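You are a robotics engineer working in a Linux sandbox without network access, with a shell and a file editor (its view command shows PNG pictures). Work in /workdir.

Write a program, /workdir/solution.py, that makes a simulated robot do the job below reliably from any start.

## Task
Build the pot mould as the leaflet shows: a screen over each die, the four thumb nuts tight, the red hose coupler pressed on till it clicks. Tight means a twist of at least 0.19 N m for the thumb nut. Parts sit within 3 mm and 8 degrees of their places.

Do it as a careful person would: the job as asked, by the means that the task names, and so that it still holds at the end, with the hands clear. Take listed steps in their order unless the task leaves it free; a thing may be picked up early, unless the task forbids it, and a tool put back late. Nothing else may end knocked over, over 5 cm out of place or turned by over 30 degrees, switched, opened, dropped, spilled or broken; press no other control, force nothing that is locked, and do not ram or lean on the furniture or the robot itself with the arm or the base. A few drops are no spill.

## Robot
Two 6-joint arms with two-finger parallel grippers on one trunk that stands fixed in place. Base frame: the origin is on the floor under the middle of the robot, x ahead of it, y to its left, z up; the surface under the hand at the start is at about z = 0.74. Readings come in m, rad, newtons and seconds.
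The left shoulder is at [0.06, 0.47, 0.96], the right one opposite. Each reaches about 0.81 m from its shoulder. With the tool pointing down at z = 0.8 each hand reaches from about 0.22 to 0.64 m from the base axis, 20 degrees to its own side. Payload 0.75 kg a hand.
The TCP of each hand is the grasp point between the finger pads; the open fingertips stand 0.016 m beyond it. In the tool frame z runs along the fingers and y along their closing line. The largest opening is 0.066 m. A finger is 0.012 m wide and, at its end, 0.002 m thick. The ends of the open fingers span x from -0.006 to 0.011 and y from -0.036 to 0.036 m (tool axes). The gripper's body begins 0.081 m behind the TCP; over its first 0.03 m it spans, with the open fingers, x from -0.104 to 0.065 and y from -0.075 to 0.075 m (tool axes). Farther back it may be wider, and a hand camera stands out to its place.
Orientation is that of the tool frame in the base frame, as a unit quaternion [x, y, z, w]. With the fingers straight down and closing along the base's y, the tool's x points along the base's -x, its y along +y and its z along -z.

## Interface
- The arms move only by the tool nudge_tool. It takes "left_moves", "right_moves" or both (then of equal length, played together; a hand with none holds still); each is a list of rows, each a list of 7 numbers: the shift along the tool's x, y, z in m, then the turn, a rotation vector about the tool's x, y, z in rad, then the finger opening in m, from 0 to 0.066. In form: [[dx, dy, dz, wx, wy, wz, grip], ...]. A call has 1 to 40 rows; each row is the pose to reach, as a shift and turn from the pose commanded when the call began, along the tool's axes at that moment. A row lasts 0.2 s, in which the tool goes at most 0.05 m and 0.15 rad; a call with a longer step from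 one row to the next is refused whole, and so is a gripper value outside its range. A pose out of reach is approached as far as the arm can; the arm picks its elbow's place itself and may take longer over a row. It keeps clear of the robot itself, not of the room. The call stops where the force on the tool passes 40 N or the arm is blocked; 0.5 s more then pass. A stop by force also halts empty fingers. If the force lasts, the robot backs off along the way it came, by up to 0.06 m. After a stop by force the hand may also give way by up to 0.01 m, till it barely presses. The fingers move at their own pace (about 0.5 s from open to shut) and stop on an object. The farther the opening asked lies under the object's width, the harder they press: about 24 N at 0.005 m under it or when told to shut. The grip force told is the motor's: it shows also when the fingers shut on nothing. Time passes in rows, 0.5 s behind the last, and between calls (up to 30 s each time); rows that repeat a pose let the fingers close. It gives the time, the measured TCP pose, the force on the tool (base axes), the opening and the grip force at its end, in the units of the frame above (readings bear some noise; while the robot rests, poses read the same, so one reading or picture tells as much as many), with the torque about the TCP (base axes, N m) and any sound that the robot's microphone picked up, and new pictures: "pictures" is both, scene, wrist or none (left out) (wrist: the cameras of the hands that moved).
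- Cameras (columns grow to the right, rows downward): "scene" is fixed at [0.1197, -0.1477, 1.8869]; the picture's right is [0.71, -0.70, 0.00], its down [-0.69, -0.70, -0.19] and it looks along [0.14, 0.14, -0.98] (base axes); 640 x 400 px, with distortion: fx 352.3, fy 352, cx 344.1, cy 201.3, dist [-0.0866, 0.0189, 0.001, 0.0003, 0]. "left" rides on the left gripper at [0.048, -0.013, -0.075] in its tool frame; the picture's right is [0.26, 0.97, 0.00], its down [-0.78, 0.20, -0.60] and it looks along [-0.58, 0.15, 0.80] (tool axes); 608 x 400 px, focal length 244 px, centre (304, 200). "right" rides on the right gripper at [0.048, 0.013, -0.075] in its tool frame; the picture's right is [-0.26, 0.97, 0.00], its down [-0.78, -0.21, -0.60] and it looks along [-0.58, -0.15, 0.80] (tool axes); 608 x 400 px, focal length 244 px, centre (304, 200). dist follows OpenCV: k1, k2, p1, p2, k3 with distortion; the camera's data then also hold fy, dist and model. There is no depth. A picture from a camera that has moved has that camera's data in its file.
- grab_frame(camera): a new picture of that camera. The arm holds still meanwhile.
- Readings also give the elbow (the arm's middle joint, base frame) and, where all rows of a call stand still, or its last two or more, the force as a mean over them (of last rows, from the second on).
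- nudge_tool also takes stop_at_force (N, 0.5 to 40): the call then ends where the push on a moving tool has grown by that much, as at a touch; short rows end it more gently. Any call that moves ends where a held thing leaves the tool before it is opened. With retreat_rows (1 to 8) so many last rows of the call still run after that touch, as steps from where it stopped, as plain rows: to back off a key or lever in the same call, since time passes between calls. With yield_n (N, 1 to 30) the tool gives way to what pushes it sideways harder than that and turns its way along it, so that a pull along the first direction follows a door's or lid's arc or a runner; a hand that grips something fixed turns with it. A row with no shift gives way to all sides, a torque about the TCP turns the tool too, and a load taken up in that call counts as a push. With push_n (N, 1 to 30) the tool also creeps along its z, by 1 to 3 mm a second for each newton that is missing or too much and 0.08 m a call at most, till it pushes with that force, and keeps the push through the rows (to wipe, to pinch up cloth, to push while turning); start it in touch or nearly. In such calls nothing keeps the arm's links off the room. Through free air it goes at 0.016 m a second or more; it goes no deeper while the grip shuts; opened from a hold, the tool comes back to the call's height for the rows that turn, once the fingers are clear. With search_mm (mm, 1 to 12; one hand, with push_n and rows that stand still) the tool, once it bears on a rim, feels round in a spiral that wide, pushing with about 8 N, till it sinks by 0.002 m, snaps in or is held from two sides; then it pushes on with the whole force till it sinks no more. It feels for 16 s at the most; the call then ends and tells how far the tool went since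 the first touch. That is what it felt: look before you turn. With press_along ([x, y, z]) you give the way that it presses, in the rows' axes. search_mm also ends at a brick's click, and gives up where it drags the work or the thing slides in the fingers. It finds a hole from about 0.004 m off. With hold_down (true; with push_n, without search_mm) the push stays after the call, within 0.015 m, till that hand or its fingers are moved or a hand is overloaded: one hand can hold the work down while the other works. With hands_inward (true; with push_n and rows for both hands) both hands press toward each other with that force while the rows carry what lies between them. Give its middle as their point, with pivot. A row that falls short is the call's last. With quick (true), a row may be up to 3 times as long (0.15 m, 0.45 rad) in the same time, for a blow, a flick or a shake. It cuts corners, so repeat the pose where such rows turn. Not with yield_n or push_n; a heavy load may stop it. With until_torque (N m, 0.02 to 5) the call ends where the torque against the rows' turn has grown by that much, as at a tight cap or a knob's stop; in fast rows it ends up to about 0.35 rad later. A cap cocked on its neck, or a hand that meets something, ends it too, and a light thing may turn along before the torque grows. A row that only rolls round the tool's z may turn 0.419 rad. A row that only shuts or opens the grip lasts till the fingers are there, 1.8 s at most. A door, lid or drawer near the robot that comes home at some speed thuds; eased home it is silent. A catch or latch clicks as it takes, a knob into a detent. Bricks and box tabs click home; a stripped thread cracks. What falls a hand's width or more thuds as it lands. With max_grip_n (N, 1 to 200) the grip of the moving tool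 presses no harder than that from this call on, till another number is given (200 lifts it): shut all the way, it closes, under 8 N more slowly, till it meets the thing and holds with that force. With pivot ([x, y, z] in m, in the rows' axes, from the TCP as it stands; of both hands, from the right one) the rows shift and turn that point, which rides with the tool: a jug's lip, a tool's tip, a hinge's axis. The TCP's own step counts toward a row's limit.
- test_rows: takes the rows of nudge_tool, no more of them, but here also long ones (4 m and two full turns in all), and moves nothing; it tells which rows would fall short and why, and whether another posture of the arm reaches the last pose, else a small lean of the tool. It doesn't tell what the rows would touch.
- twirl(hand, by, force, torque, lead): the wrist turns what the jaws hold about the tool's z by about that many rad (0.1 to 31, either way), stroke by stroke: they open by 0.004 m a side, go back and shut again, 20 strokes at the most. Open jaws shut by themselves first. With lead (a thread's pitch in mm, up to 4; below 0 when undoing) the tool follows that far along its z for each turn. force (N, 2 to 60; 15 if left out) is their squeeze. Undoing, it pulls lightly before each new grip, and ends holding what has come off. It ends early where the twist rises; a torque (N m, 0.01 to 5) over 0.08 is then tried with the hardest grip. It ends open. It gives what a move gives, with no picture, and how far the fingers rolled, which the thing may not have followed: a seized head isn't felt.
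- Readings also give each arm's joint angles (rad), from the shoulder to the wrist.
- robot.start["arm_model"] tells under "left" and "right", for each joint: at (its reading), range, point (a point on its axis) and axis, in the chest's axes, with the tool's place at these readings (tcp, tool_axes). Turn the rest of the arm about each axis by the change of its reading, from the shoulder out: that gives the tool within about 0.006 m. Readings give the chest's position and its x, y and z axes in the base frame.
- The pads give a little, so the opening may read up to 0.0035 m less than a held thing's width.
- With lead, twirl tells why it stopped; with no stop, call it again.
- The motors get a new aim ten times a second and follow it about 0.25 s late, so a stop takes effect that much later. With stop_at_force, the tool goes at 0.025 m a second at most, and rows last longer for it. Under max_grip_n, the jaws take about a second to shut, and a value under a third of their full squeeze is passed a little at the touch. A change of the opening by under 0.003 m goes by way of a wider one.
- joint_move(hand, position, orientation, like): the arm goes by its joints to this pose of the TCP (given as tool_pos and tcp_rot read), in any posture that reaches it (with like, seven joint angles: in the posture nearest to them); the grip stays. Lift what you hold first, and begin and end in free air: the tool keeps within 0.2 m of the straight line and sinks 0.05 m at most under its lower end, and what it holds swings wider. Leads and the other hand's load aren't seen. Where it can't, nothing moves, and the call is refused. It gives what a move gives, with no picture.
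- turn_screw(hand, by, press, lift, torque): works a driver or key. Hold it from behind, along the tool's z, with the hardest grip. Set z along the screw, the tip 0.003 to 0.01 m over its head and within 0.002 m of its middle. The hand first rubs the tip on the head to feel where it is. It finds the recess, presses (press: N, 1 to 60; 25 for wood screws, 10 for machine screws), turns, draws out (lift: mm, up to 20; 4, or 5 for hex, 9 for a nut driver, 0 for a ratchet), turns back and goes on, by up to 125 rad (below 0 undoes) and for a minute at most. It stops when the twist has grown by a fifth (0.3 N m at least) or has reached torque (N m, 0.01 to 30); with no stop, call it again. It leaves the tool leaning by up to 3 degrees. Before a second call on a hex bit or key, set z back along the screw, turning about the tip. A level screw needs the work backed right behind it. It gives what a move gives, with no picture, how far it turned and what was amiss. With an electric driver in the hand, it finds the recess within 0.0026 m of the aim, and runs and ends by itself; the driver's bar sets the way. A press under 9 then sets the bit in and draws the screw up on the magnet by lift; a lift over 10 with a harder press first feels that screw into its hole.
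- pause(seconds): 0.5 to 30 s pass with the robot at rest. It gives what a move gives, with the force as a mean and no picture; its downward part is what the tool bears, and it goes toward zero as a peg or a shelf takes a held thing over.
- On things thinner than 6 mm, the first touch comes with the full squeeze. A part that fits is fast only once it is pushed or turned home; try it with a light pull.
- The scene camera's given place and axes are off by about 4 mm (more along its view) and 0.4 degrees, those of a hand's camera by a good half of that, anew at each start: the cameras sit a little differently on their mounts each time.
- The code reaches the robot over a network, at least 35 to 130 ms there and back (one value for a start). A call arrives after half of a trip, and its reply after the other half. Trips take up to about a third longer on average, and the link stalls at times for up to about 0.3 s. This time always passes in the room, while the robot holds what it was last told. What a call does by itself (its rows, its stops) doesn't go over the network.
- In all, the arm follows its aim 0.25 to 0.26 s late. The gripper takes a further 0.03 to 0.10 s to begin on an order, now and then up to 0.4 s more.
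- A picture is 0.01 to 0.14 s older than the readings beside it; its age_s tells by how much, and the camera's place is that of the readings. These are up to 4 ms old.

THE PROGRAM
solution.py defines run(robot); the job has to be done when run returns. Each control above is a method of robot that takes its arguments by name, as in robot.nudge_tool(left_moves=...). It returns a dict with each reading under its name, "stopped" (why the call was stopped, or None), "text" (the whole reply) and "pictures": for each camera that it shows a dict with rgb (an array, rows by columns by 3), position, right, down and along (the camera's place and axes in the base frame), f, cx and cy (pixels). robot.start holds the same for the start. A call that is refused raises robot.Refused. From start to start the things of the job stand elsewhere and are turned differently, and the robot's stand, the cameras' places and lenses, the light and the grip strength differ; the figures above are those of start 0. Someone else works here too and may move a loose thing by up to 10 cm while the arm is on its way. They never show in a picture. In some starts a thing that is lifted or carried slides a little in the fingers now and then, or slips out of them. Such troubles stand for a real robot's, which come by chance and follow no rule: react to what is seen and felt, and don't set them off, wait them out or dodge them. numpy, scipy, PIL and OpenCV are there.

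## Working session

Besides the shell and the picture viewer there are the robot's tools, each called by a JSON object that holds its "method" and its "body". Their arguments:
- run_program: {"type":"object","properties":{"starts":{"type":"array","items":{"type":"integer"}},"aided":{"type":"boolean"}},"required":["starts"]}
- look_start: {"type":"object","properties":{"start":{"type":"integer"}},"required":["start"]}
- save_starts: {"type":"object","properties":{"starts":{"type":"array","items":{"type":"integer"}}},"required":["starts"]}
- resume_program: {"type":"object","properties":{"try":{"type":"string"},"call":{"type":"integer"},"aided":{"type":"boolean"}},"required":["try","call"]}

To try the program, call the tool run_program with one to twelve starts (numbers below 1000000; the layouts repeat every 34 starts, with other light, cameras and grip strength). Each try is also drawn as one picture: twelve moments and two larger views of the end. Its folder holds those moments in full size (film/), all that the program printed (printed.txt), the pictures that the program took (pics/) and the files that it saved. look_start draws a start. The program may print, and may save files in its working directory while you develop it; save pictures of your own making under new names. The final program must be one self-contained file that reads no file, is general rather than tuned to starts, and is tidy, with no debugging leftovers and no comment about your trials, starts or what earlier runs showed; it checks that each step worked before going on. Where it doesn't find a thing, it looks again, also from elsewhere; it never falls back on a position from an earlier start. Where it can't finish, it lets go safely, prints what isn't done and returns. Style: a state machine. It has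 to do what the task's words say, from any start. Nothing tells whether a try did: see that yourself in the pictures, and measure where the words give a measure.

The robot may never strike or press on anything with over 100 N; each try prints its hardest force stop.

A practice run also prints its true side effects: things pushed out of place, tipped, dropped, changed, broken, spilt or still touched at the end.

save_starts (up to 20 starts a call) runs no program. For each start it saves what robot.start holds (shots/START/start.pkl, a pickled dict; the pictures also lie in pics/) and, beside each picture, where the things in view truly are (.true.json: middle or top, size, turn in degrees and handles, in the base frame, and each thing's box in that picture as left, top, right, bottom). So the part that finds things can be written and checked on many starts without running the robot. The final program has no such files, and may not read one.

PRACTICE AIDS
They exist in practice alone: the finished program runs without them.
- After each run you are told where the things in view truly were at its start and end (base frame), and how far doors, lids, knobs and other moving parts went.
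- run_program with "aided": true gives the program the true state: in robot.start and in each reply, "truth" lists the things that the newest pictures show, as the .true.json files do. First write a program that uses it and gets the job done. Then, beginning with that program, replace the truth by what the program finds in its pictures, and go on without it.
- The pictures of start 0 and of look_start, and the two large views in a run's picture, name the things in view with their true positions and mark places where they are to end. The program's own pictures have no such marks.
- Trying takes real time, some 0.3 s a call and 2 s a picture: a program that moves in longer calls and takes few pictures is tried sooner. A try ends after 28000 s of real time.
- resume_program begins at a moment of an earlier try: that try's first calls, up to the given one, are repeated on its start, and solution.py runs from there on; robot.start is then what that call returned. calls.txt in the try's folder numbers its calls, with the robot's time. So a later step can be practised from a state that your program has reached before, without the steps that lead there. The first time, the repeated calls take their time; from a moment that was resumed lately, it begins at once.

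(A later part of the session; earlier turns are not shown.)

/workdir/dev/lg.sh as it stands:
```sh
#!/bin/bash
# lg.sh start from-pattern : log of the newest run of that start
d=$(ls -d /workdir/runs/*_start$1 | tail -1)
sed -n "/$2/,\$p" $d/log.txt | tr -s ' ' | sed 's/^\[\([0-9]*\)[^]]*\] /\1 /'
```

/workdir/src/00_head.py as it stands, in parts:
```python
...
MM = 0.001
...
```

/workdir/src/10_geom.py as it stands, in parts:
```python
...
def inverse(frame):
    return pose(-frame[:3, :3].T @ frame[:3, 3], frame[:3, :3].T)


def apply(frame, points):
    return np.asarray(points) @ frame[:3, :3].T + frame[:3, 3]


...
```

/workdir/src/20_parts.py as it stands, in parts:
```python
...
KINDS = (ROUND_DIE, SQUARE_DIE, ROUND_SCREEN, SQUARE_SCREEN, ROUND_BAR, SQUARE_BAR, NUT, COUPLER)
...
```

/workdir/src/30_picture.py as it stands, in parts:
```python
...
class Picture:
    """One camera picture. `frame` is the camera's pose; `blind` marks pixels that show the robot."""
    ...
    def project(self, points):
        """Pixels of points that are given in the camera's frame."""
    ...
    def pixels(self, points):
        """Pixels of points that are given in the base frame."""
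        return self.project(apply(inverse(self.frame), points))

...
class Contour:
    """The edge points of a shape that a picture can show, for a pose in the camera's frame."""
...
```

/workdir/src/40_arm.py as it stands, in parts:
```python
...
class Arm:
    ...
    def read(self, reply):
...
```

{"method": "run_program", "body": {"starts": [0,34,68], "aided": true}}

```text
start 0: the program ran to its end; ended at 156 s after 92 calls; force stops 0; side effects: none; picture: runs/017_start0/film.png
truly, at the start (base frame, m): round die middle [0.597, 0.214, 0.757], turned -51.0 degrees; round screen middle [0.287, -0.46, 0.758], turned -173.0 degrees; round die middle [0.383, 0.383, 0.757], turned 14.0 degrees; round screen middle [0.456, -0.393, 0.758], turned -97.0 degrees; round die middle [0.273, 0.328, 0.757], turned -56.0 degrees; round screen middle [0.369, -0.38, 0.758], turned 140.0 degrees; round-hole clamp bar middle [0.595, 0.442, 0.745], turned -138.0 degrees; square die middle [0.473, 0.249, 0.757], turned -3.0 degrees; square screen middle [0.356, -0.195, 0.758], turned 74.0 degrees; square die middle [0.348, 0.555, 0.757], turned -160.0 degrees; square screen middle [0.276, -0.222, 0.758], turned -72.0 degrees; square die middle [0.405, 0.266, 0.757], turned 105.0 degrees; square screen middle [0.276, -0.365, 0.758], turned -99.0 degrees; square-hole clamp bar middle [0.575, -0.225, 0.745], turned -69.0 degrees; thumb nut middle [0.33, 0.239, 0.754], turned -40.0 degrees; thumb nut middle [0.335, 0.06, 0.754], turned 40.0 degrees
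truly, at the end (base frame, m): round die middle [0.597, 0.214, 0.757], turned -51.0 degrees; round screen middle [0.287, -0.46, 0.758], turned -173.0 degrees; round die middle [0.383, 0.383, 0.757], turned 14.0 degrees; round screen middle [0.456, -0.393, 0.758], turned -97.0 degrees; round die middle [0.273, 0.328, 0.757], turned -56.0 degrees; round screen middle [0.368, -0.382, 0.758], turned 139.0 degrees; round-hole clamp bar middle [0.595, 0.442, 0.745], turned -138.0 degrees; square die middle [0.473, 0.249, 0.757], turned -3.0 degrees; square screen middle [0.356, -0.195, 0.758], turned 74.0 degrees; square die middle [0.348, 0.555, 0.757], turned -160.0 degrees; square screen middle [0.276, -0.222, 0.758], turned -72.0 degrees; square die middle [0.405, 0.266, 0.757], turned 105.0 degrees; square screen middle [0.276, -0.365, 0.758], turned -99.0 degrees; square-hole clamp bar middle [0.575, -0.225, 0.745], turned -69.0 degrees; thumb nut middle [0.33, 0.239, 0.754], turned -40.0 degrees; thumb nut middle [0.335, 0.06, 0.754], turned 40.0 degrees

start 34: the program ran to its end; ended at 153 s after 92 calls; force stops 0; side effects: none; picture: runs/017_start34/film.png
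truly, at the start (base frame, m): round die middle [0.597, 0.214, 0.757], turned -51.0 degrees; round screen middle [0.287, -0.46, 0.758], turned -173.0 degrees; round die middle [0.383, 0.383, 0.757], turned 14.0 degrees; round screen middle [0.456, -0.393, 0.758], turned -97.0 degrees; round die middle [0.273, 0.328, 0.757], turned -56.0 degrees; round screen middle [0.369, -0.38, 0.758], turned 140.0 degrees; round-hole clamp bar middle [0.595, 0.442, 0.745], turned -138.0 degrees; square die middle [0.473, 0.249, 0.757], turned -3.0 degrees; square screen middle [0.356, -0.195, 0.758], turned 74.0 degrees; square die middle [0.348, 0.555, 0.757], turned -160.0 degrees; square screen middle [0.276, -0.222, 0.758], turned -72.0 degrees; square die middle [0.405, 0.266, 0.757], turned 105.0 degrees; square screen middle [0.276, -0.365, 0.758], turned -99.0 degrees; square-hole clamp bar middle [0.575, -0.225, 0.745], turned -69.0 degrees; thumb nut middle [0.33, 0.239, 0.754], turned -40.0 degrees; thumb nut middle [0.335, 0.06, 0.754], turned 40.0 degrees
truly, at the end (base frame, m): round die middle [0.597, 0.214, 0.757], turned -51.0 degrees; round die middle [0.383, 0.383, 0.757], turned 14.0 degrees; round screen middle [0.456, -0.393, 0.758], turned -97.0 degrees; round die middle [0.273, 0.328, 0.757], turned -56.0 degrees; round screen middle [0.365, -0.385, 0.758], turned 136.0 degrees; round-hole clamp bar middle [0.595, 0.442, 0.745], turned -138.0 degrees; square die middle [0.473, 0.249, 0.757], turned -3.0 degrees; square die middle [0.348, 0.555, 0.757], turned -160.0 degrees; square screen middle [0.276, -0.222, 0.758], turned -72.0 degrees; square die middle [0.405, 0.266, 0.757], turned 105.0 degrees; square-hole clamp bar middle [0.575, -0.225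, 0.745], turned -69.0 degrees; thumb nut middle [0.33, 0.239, 0.754], turned -40.0 degrees; thumb nut middle [0.335, 0.06, 0.754], turned 40.0 degrees; thumb nut middle [0.328, -0.069, 0.754], turned 63.0 degrees; thumb nut middle [0.572, 0.086, 0.754], turned 32.0 degrees; hose coupler middle [0.266, 0.006, 0.762], turned -53.0 degrees

start 68: the program ran to its end; ended at 159 s after 92 calls; force stops 0; side effects: none; picture: runs/017_start68/film.png
truly, at the start (base frame, m): round die middle [0.596, 0.214, 0.757], turned -51.0 degrees; round screen middle [0.287, -0.46, 0.758], turned -173.0 degrees; round die middle [0.383, 0.384, 0.757], turned 14.0 degrees; round screen middle [0.456, -0.393, 0.758], turned -97.0 degrees; round die middle [0.273, 0.328, 0.757], turned -56.0 degrees; round screen middle [0.369, -0.379, 0.758], turned 140.0 degrees; round-hole clamp bar middle [0.595, 0.443, 0.745], turned -138.0 degrees; square die middle [0.473, 0.249, 0.757], turned -3.0 degrees; square screen middle [0.356, -0.195, 0.758], turned 74.0 degrees; square die middle [0.348, 0.555, 0.757], turned -159.0 degrees; square screen middle [0.276, -0.221, 0.758], turned -72.0 degrees; square die middle [0.405, 0.266, 0.757], turned 105.0 degrees; square screen middle [0.276, -0.365, 0.758], turned -99.0 degrees; square-hole clamp bar middle [0.575, -0.225, 0.745], turned -69.0 degrees; thumb nut middle [0.329, 0.239, 0.754], turned -40.0 degrees; thumb nut middle [0.334, 0.06, 0.754], turned 40.0 degrees
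truly, at the end (base frame, m): round die middle [0.596, 0.214, 0.757], turned -51.0 degrees; round die middle [0.383, 0.384, 0.757], turned 14.0 degrees; round screen middle [0.456, -0.393, 0.758], turned -97.0 degrees; round die middle [0.273, 0.328, 0.757], turned -56.0 degrees; round screen middle [0.369, -0.379, 0.758], turned 140.0 degrees; round-hole clamp bar middle [0.595, 0.443, 0.745], turned -138.0 degrees; square die middle [0.473, 0.249, 0.757], turned -3.0 degrees; square screen middle [0.356, -0.195, 0.758], turned 74.0 degrees; square die middle [0.348, 0.555, 0.757], turned -159.0 degrees; square screen middle [0.276, -0.221, 0.758], turned -72.0 degrees; square die middle [0.405, 0.266, 0.757], turned 105.0 degrees; square screen middle [0.276, -0.365, 0.758], turned -99.0 degrees; square-hole clamp bar middle [0.575, -0.225, 0.745], turned -69.0 degrees; thumb nut middle [0.329, 0.239, 0.754], turned -40.0 degrees; thumb nut middle [0.334, 0.06, 0.754], turned 40.0 degrees; thumb nut middle [0.328, -0.069, 0.754], turned 63.0 degrees
```

```bash
cd /workdir; cat > dev/fit1.py <<'E'
import pickle,glob,sys
for f in ['00_head','10_geom','20_parts','30_picture']:exec(open(f'/workdir/src/{f}.py').read())
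np.set_printoptions(linewidth=200,suppress=True,precision=2)
def load(name):
    out=[]
    for g,f in enumerate(sorted(glob.glob('runs/01[7-9]*/d.pkl'))):
        for n,png,fr,fo,ce,bl,tf in pickle.load(open(f,'rb')):
            if n==name:
                p=Picture(dict(rgb=cv2.imdecode(png,1),right=fr[:3,0],down=fr[:3,1],along=fr[:3,2],position=fr[:3,3],f=fo[0],cx=ce[0]+.5,cy=ce[1]+.5));p.blind=np.unpackbits(bl).reshape(400,608);out.append((g,p,tf))
    return out
def crop(p,shape,tf,c,half=55,sc=4):
    u=p.pixels(apply(tf,np.array(c)*MM)).round().astype(int);im=np.pad(p.rgb[:,:,::-1],((99,99),(99,99),(0,0)))[u[1]+99-half:u[1]+99+half,u[0]+99-half:u[0]+99+half]
    im=cv2.resize(im,None,fx=sc,fy=sc,interpolation=cv2.INTER_CUBIC);rel=inverse(p.frame)@tf
    for x,y in ((p.project(apply(rel,Contour(p,shape,rel,most=3000).points))-u+half+.5)*sc-.5).round().astype(int):
        if 0<=x<2*half*sc and 0<=y<2*half*sc:im[y:y+2,x:x+2]=(0,255,0)
    return im
if __name__=='__main__':
    rows=[]
    for name,c,h,sc in(('hose coupler',(0,0,22),55,4),('round screen',(0,0,18),73,3),('square screen',(0,0,18),73,3)):
        k=next(k for k in KINDS if k.name==name);D=load(name)
        rows.append(np.hstack([cv2.resize(crop(p,k.shape,tf,c,h,sc),(440,440)) for g,p,tf in (D[0],D[2],D[4],D[8])]))
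    cv2.imwrite('tmp/m.png',np.vstack(rows))
E
ls runs | tail -3; python3 dev/fit1.py
```

```text
017_start0
017_start34
017_start68Traceback (most recent call last):
  File "/workdir/dev/fit1.py", line 21, in <module>
    rows.append(np.hstack([cv2.resize(crop(p,k.shape,tf,c,h,sc),(440,440)) for g,p,tf in (D[0],D[2],D[4],D[8])]))
                                                                                                    ~^^^
IndexError: list index out of range
```

View /workdir/tmp/m.png

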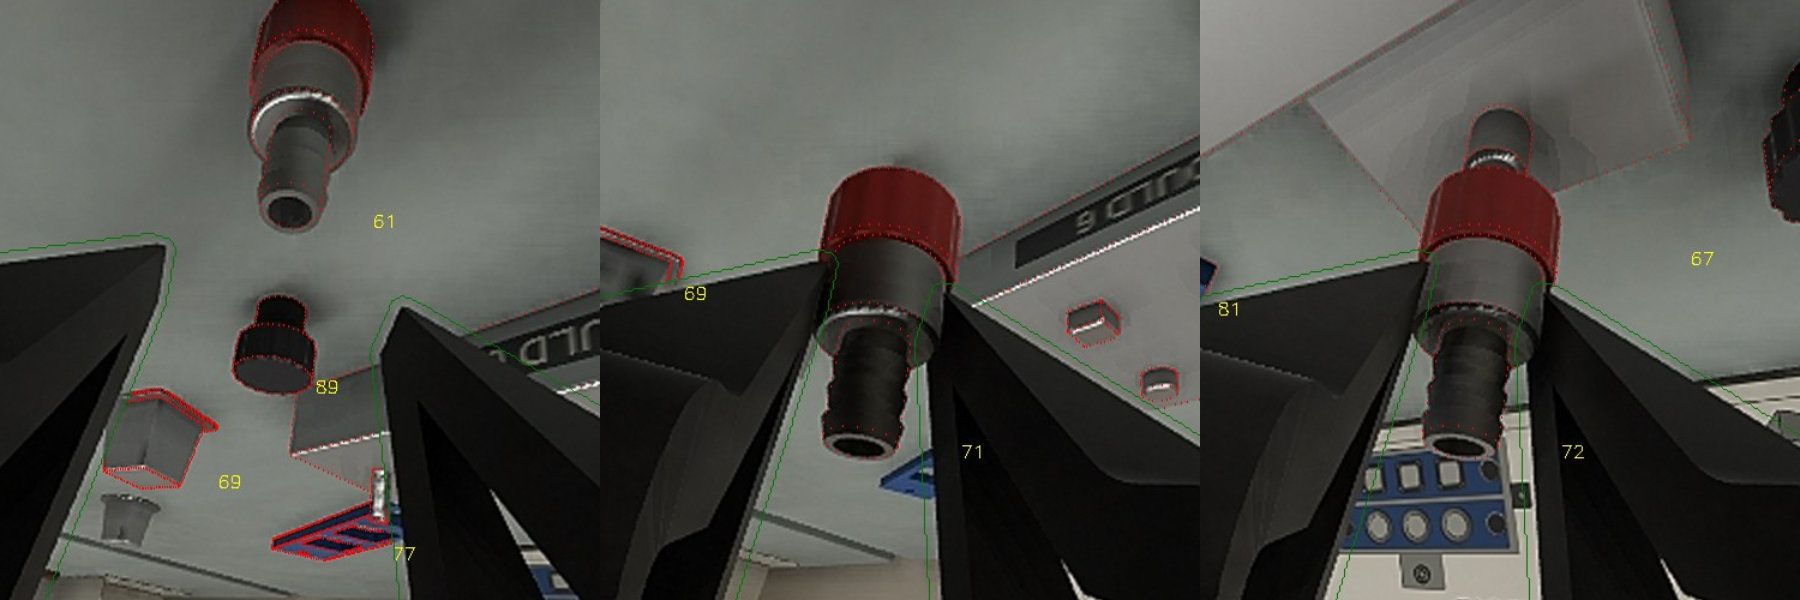

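```bash
cd /workdir && for s in 0 34 68; do echo == $s; grep -c found runs/017_start$s/log.txt;  dev/lg.sh $s BOOTED | grep 'seek\|name' | cut -c1-170; done; sed -i 's/D\[4\],D\[8\]/D[4],D[-1]/' dev/fit1.py; python3 dev/fit1.py
```

```text
== 0
19
25 seek hose coupler ['h 0.64'] [ 1.33 -0.11 0.06 0.62 0.3 -0. ]
28 seek hose coupler ['h 0.65'] [-0.07 0.17 0.05 1.32 -0.63 -0. ]
31 seek hose coupler ['h 0.67'] [-0.41 0.06 0.04 1.17 0.33 -0. ]
34 seek hose coupler ['h 0.65'] [ 0.67 0.54 0.46 1.04 1.03 -0. ]
37 seek thumb nut ['t 0.75'] [ 0.35 -0.56 -0.07 0.18 -0.13 0. ]
40 seek thumb nut ['t 0.05'] [-15.4 9.46 0. 0.01 -0. 0. ]
43 seek thumb nut ['t 0.10'] [-13.8 13.61 0. -0. -0.11 -0. ]
46 seek thumb nut ['t 0.10'] [-11.82 8.52 -0.01 0.03 0.07 0. ]
49 seek square screen ['r 0.32', 's 0.71', 's 0.53'] [ 0.24 -0.7 -0.15 0.8 0.82 3.03]
52 seek square screen ['s 0.80', 's 0.45'] [-0.2 0.2 0.01 0.93 2.54 -4.82]
55 seek square screen ['s 0.68', 's 0.45'] [-0.01 0.12 0.04 1.9 -0.71 -3.05]
58 seek square screen ['s 0.80', 's 0.55'] [-0.25 0.53 -0.32 -0.16 1.01 19.3 ]
61 seek round screen ['r 0.71', 's 0.38', 's 0.34'] [ 0.82 -0.68 -0.06 0.37 0.66 0. ]
64 seek round screen ['r 0.69'] [-0.19 0.27 -0.58 -0.76 -1.87 -0. ]
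67 seek round screen ['r 0.72'] [ 0.32 -0.03 0.09 -0.54 1.66 0. ]
70 seek round screen ['r 0.77'] [-1.73 -2.71 -0.1 -0.14 -0.45 0. ]
92 {'name': 'round die', 'centre': [0.597, 0.214, 0.757], 'size': [0.037, 0.037, 0.034], 'yaw': -51.0, 'tilt': 0, 'foot_top_z': [0.74, 0.774]}
92 {'name': 'round screen', 'centre': [0.287, -0.46, 0.758], 'size': [0.05, 0.05, 0.037], 'yaw': -173.0, 'tilt': 0, 'foot_top_z': [0.74, 0.777]}
92 {'name': 'round die', 'centre': [0.383, 0.383, 0.757], 'size': [0.037, 0.037, 0.034], 'yaw': 14.0, 'tilt': 0, 'foot_top_z': [0.74, 0.774]}
92 {'name': 'round screen', 'centre': [0.456, -0.393, 0.758], 'size': [0.05, 0.05, 0.037], 'yaw': -97.0, 'tilt': 0, 'foot_top_z': [0.74, 0.777]}
92 {'name': 'round die', 'centre': [0.273, 0.328, 0.757], 'size': [0.037, 0.037, 0.034], 'yaw': -56.0, 'tilt': 0, 'foot_top_z': [0.74, 0.774]}
92 {'name': 'round screen', 'centre': [0.368, -0.382, 0.758], 'size': [0.05, 0.05, 0.037], 'yaw': 139.0, 'tilt': 0, 'foot_top_z': [0.74, 0.777]}
92 {'name': 'round-hole clamp bar', 'centre': [0.595, 0.442, 0.745], 'size': [0.258, 0.057, 0.01], 'yaw': -138.0, 'tilt': 0, 'foot_top_z': [0.74, 0.75]}
92 {'name': 'square die', 'centre': [0.473, 0.249, 0.757], 'size': [0.034, 0.034, 0.034], 'yaw': -3.0, 'tilt': 0, 'foot_top_z': [0.74, 0.774]}
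92 {'name': 'square screen', 'centre': [0.356, -0.195, 0.758], 'size': [0.049, 0.049, 0.037], 'yaw': 74.0, 'tilt': 0, 'foot_top_z': [0.74, 0.777]}
92 {'name': 'square die', 'centre': [0.348, 0.555, 0.757], 'size': [0.034, 0.034, 0.034], 'yaw': -160.0, 'tilt': 0, 'foot_top_z': [0.74, 0.774]}
92 {'name': 'square screen', 'centre': [0.276, -0.222, 0.758], 'size': [0.049, 0.049, 0.037], 'yaw': -72.0, 'tilt': 0, 'foot_top_z': [0.74, 0.777]}
92 {'name': 'square die', 'centre': [0.405, 0.266, 0.757], 'size': [0.034, 0.034, 0.034], 'yaw': 105.0, 'tilt': 0, 'foot_top_z': [0.74, 0.774]}
92 {'name': 'square screen', 'centre': [0.276, -0.365, 0.758], 'size': [0.049, 0.049, 0.037], 'yaw': -99.0, 'tilt': 0, 'foot_top_z': [0.74, 0.777]}
92 {'name': 'square-hole clamp bar', 'centre': [0.575, -0.225, 0.745], 'size': [0.258, 0.057, 0.01], 'yaw': -69.0, 'tilt': 0, 'foot_top_z': [0.74, 0.75]}
92 {'name': 'thumb nut', 'centre': [0.33, 0.239, 0.754], 'size': [0.027, 0.027, 0.028], 'yaw': -40.0, 'tilt': 0, 'foot_top_z': [0.74, 0.768]}
92 {'name': 'thumb nut', 'centre': [0.335, 0.06, 0.754], 'size': [0.027, 0.027, 0.028], 'yaw': 40.0, 'tilt': 0, 'foot_top_z': [0.74, 0.768]}
== 34
17
25 seek thumb nut ['t 0.76'] [ 0.36 0.45 -0. -0.2 -0.02 -0. ]
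28 seek thumb nut ['t 0.76'] [ 0.38 1.13 0.03 0.06 -0.01 -0. ]
31 seek thumb nut ['t 0.78'] [-0.08 0.87 0. 0.61 0.13 -0. ]
34 seek thumb nut ['t 0.74'] [ 0.59 1.48 -0.06 0.33 -0.96 -0. ]
37 seek thumb nut ['t 0.75'] [-0.31 0.01 -0.07 0.07 0.08 -0. ]
40 seek thumb nut ['t 0.70'] [-0.37 -0.21 -0.06 0.06 -0.04 0. ]
43 seek thumb nut ['t 0.76'] [-0.13 0.52 -0.05 0.41 -0.17 0. ]
46 seek thumb nut ['t 0.83'] [-0.59 0.43 0.04 0.07 -1.24 -0. ]
49 seek square screen ['r 0.37', 's 0.68', 's 0.42'] [ 0.39 -0.39 0.07 1.03 -0.13 0.09]
52 seek square screen ['s 0.80', 's 0.45'] [-0.01 0.04 0.11 -0.03 1.21 -2.17]
55 seek square screen ['s 0.69', 's 0.39'] [-0.58 0.12 0.06 3.15 -0.87 -5.43]
58 seek square screen ['s 0.78', 's 0.55'] [-0.08 0.56 0.06 -0.91 -0.77 22.33]
61 seek square screen ['r 0.69', 's 0.32', 's 0.35'] [-1.64 5.43 0.17 0.71 1.17 -0. ]
64 seek round screen ['r 0.72'] [-0.32 0.09 -0.31 -2.18 0.82 0. ]
67 seek round screen ['r 0.69'] [-0.19 -0.06 0.13 1.25 1.85 -0. ]
70 seek round screen ['r 0.75'] [-6.97 -2.28 0.17 -1.87 0.94 0. ]
92 {'name': 'round die', 'centre': [0.597, 0.214, 0.757], 'size': [0.037, 0.037, 0.034], 'yaw': -51.0, 'tilt': 0, 'foot_top_z': [0.74, 0.774]}
92 {'name': 'round screen', 'centre': [0.287, -0.46, 0.758], 'size': [0.05, 0.05, 0.037], 'yaw': -173.0, 'tilt': 0, 'foot_top_z': [0.74, 0.777]}
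92 {'name': 'round die', 'centre': [0.383, 0.383, 0.757], 'size': [0.037, 0.037, 0.034], 'yaw': 14.0, 'tilt': 0, 'foot_top_z': [0.74, 0.774]}
92 {'name': 'round screen', 'centre': [0.456, -0.393, 0.758], 'size': [0.05, 0.05, 0.037], 'yaw': -97.0, 'tilt': 0, 'foot_top_z': [0.74, 0.777]}
92 {'name': 'round die', 'centre': [0.273, 0.328, 0.757], 'size': [0.037, 0.037, 0.034], 'yaw': -56.0, 'tilt': 0, 'foot_top_z': [0.74, 0.774]}
92 {'name': 'round screen', 'centre': [0.365, -0.385, 0.758], 'size': [0.05, 0.05, 0.037], 'yaw': 136.0, 'tilt': 0, 'foot_top_z': [0.74, 0.777]}
92 {'name': 'round-hole clamp bar', 'centre': [0.595, 0.442, 0.745], 'size': [0.258, 0.057, 0.01], 'yaw': -138.0, 'tilt': 0, 'foot_top_z': [0.74, 0.75]}
92 {'name': 'square die', 'centre': [0.473, 0.249, 0.757], 'size': [0.034, 0.034, 0.034], 'yaw': -3.0, 'tilt': 0, 'foot_top_z': [0.74, 0.774]}
92 {'name': 'square screen', 'centre': [0.356, -0.195, 0.758], 'size': [0.049, 0.049, 0.037], 'yaw': 74.0, 'tilt': 0, 'foot_top_z': [0.74, 0.777]}
92 {'name': 'square die', 'centre': [0.348, 0.555, 0.757], 'size': [0.034, 0.034, 0.034], 'yaw': -160.0, 'tilt': 0, 'foot_top_z': [0.74, 0.774]}
92 {'name': 'square screen', 'centre': [0.276, -0.222, 0.758], 'size': [0.049, 0.049, 0.037], 'yaw': -72.0, 'tilt': 0, 'foot_top_z': [0.74, 0.777]}
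92 {'name': 'square die', 'centre': [0.405, 0.266, 0.757], 'size': [0.034, 0.034, 0.034], 'yaw': 105.0, 'tilt': 0, 'foot_top_z': [0.74, 0.774]}
92 {'name': 'square screen', 'centre': [0.276, -0.365, 0.758], 'size': [0.049, 0.049, 0.037], 'yaw': -99.0, 'tilt': 0, 'foot_top_z': [0.74, 0.777]}
92 {'name': 'square-hole clamp bar', 'centre': [0.575, -0.225, 0.745], 'size': [0.258, 0.057, 0.01], 'yaw': -69.0, 'tilt': 0, 'foot_top_z': [0.74, 0.75]}
92 {'name': 'thumb nut', 'centre': [0.33, 0.239, 0.754], 'size': [0.027, 0.027, 0.028], 'yaw': -40.0, 'tilt': 0, 'foot_top_z': [0.74, 0.768]}
92 {'name': 'thumb nut', 'centre': [0.335, 0.06, 0.754], 'size': [0.027, 0.027, 0.028], 'yaw': 40.0, 'tilt': 0, 'foot_top_z': [0.74, 0.768]}
== 68
18
25 seek thumb nut ['t 0.73'] [-0.3 -0.08 0.05 -0.33 0.03 0. ]
28 seek thumb nut ['t 0.76'] [ 0.75 1.76 0.12 -0.31 -0.12 0. ]
31 seek thumb nut ['t 0.77'] [-0.13 -0.3 0.25 -0.35 0.55 -0. ]
34 seek thumb nut ['t 0.79'] [-0.19 1.19 0.17 0.36 -0.61 -0. ]
37 seek thumb nut ['t 0.77'] [ 0.33 0.02 0.03 -0.13 0.19 -0. ]
40 seek thumb nut ['t 0.72'] [-0.17 -0.21 -0.06 0.14 0.04 -0. ]
43 seek thumb nut ['t 0.82'] [-0.17 -0.65 0.04 -0.51 0.52 -0. ]
46 seek thumb nut ['t 0.84'] [-0.57 0.54 0.36 0.15 -0.91 -0. ]
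49 seek square screen ['r 0.40', 's 0.71', 's 0.67'] [-0.55 -0.62 -0.1 0.27 2.01 -3.12]
52 seek square screen ['s 0.80', 's 0.53'] [ 0.07 -0.02 -0.14 -0.4 1.34 -4.37]
55 seek square screen ['s 0.71', 's 0.44'] [-0.29 0.27 0.06 0.74 -1.15 -7.45]
58 seek square screen ['s 0.82', 's 0.62'] [ 0.03 0.27 -0.25 -0.94 0.46 7.38]
61 seek round screen ['r 0.72', 's 0.36', 's 0.36'] [ 1.54 0.52 -0.01 0.26 -0.7 -0. ]
64 seek round screen ['r 0.69'] [-0.73 -0.15 -0.39 0.46 -1.25 -0. ]
67 seek round screen ['r 0.75'] [-0.01 -0.25 0.09 -0.36 1.1 0. ]
70 seek round screen ['r 0.77'] [ 0.19 -0.11 -0.17 -0.47 -0.14 -0. ]
92 {'name': 'round die', 'centre': [0.596, 0.214, 0.757], 'size': [0.037, 0.037, 0.034], 'yaw': -51.0, 'tilt': 0, 'foot_top_z': [0.74, 0.774]}
92 {'name': 'round screen', 'centre': [0.287, -0.46, 0.758], 'size': [0.05, 0.05, 0.037], 'yaw': -173.0, 'tilt': 0, 'foot_top_z': [0.74, 0.777]}
92 {'name': 'round die', 'centre': [0.383, 0.384, 0.757], 'size': [0.037, 0.037, 0.034], 'yaw': 14.0, 'tilt': 0, 'foot_top_z': [0.74, 0.774]}
92 {'name': 'round screen', 'centre': [0.456, -0.393, 0.758], 'size': [0.05, 0.05, 0.037], 'yaw': -97.0, 'tilt': 0, 'foot_top_z': [0.74, 0.777]}
92 {'name': 'round die', 'centre': [0.273, 0.328, 0.757], 'size': [0.037, 0.037, 0.034], 'yaw': -56.0, 'tilt': 0, 'foot_top_z': [0.74, 0.774]}
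92 {'name': 'round screen', 'centre': [0.369, -0.379, 0.758], 'size': [0.05, 0.05, 0.037], 'yaw': 140.0, 'tilt': 0, 'foot_top_z': [0.74, 0.777]}
92 {'name': 'round-hole clamp bar', 'centre': [0.595, 0.443, 0.745], 'size': [0.258, 0.057, 0.01], 'yaw': -138.0, 'tilt': 0, 'foot_top_z': [0.74, 0.75]}
92 {'name': 'square die', 'centre': [0.473, 0.249, 0.757], 'size': [0.034, 0.034, 0.034], 'yaw': -3.0, 'tilt': 0, 'foot_top_z': [0.74, 0.774]}
92 {'name': 'square screen', 'centre': [0.356, -0.195, 0.758], 'size': [0.049, 0.049, 0.037], 'yaw': 74.0, 'tilt': 0, 'foot_top_z': [0.74, 0.777]}
92 {'name': 'square die', 'centre': [0.348, 0.555, 0.757], 'size': [0.034, 0.034, 0.034], 'yaw': -159.0, 'tilt': 0, 'foot_top_z': [0.74, 0.774]}
92 {'name': 'square screen', 'centre': [0.276, -0.221, 0.758], 'size': [0.049, 0.049, 0.037], 'yaw': -72.0, 'tilt': 0, 'foot_top_z': [0.74, 0.777]}
92 {'name': 'square die', 'centre': [0.405, 0.266, 0.757], 'size': [0.034, 0.034, 0.034], 'yaw': 105.0, 'tilt': 0, 'foot_top_z': [0.74, 0.774]}
92 {'name': 'square screen', 'centre': [0.276, -0.365, 0.758], 'size': [0.049, 0.049, 0.037], 'yaw': -99.0, 'tilt': 0, 'foot_top_z': [0.74, 0.777]}
92 {'name': 'square-hole clamp bar', 'centre': [0.575, -0.225, 0.745], 'size': [0.258, 0.057, 0.01], 'yaw': -69.0, 'tilt': 0, 'foot_top_z': [0.74, 0.75]}
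92 {'name': 'thumb nut', 'centre': [0.329, 0.239, 0.754], 'size': [0.027, 0.027, 0.028], 'yaw': -40.0, 'tilt': 0, 'foot_top_z': [0.74, 0.768]}
92 {'name': 'thumb nut', 'centre': [0.334, 0.06, 0.754], 'size': [0.027, 0.027, 0.028], 'yaw': 40.0, 'tilt': 0, 'foot_top_z': [0.74, 0.768]}Traceback (most recent call last):
  File "/workdir/dev/fit1.py", line 21, in <module>
    rows.append(np.hstack([cv2.resize(crop(p,k.shape,tf,c,h,sc),(440,440)) for g,p,tf in (D[0],D[2],D[4],D[-1])]))
                                                                                                    ~^^^
IndexError: list index out of range
```

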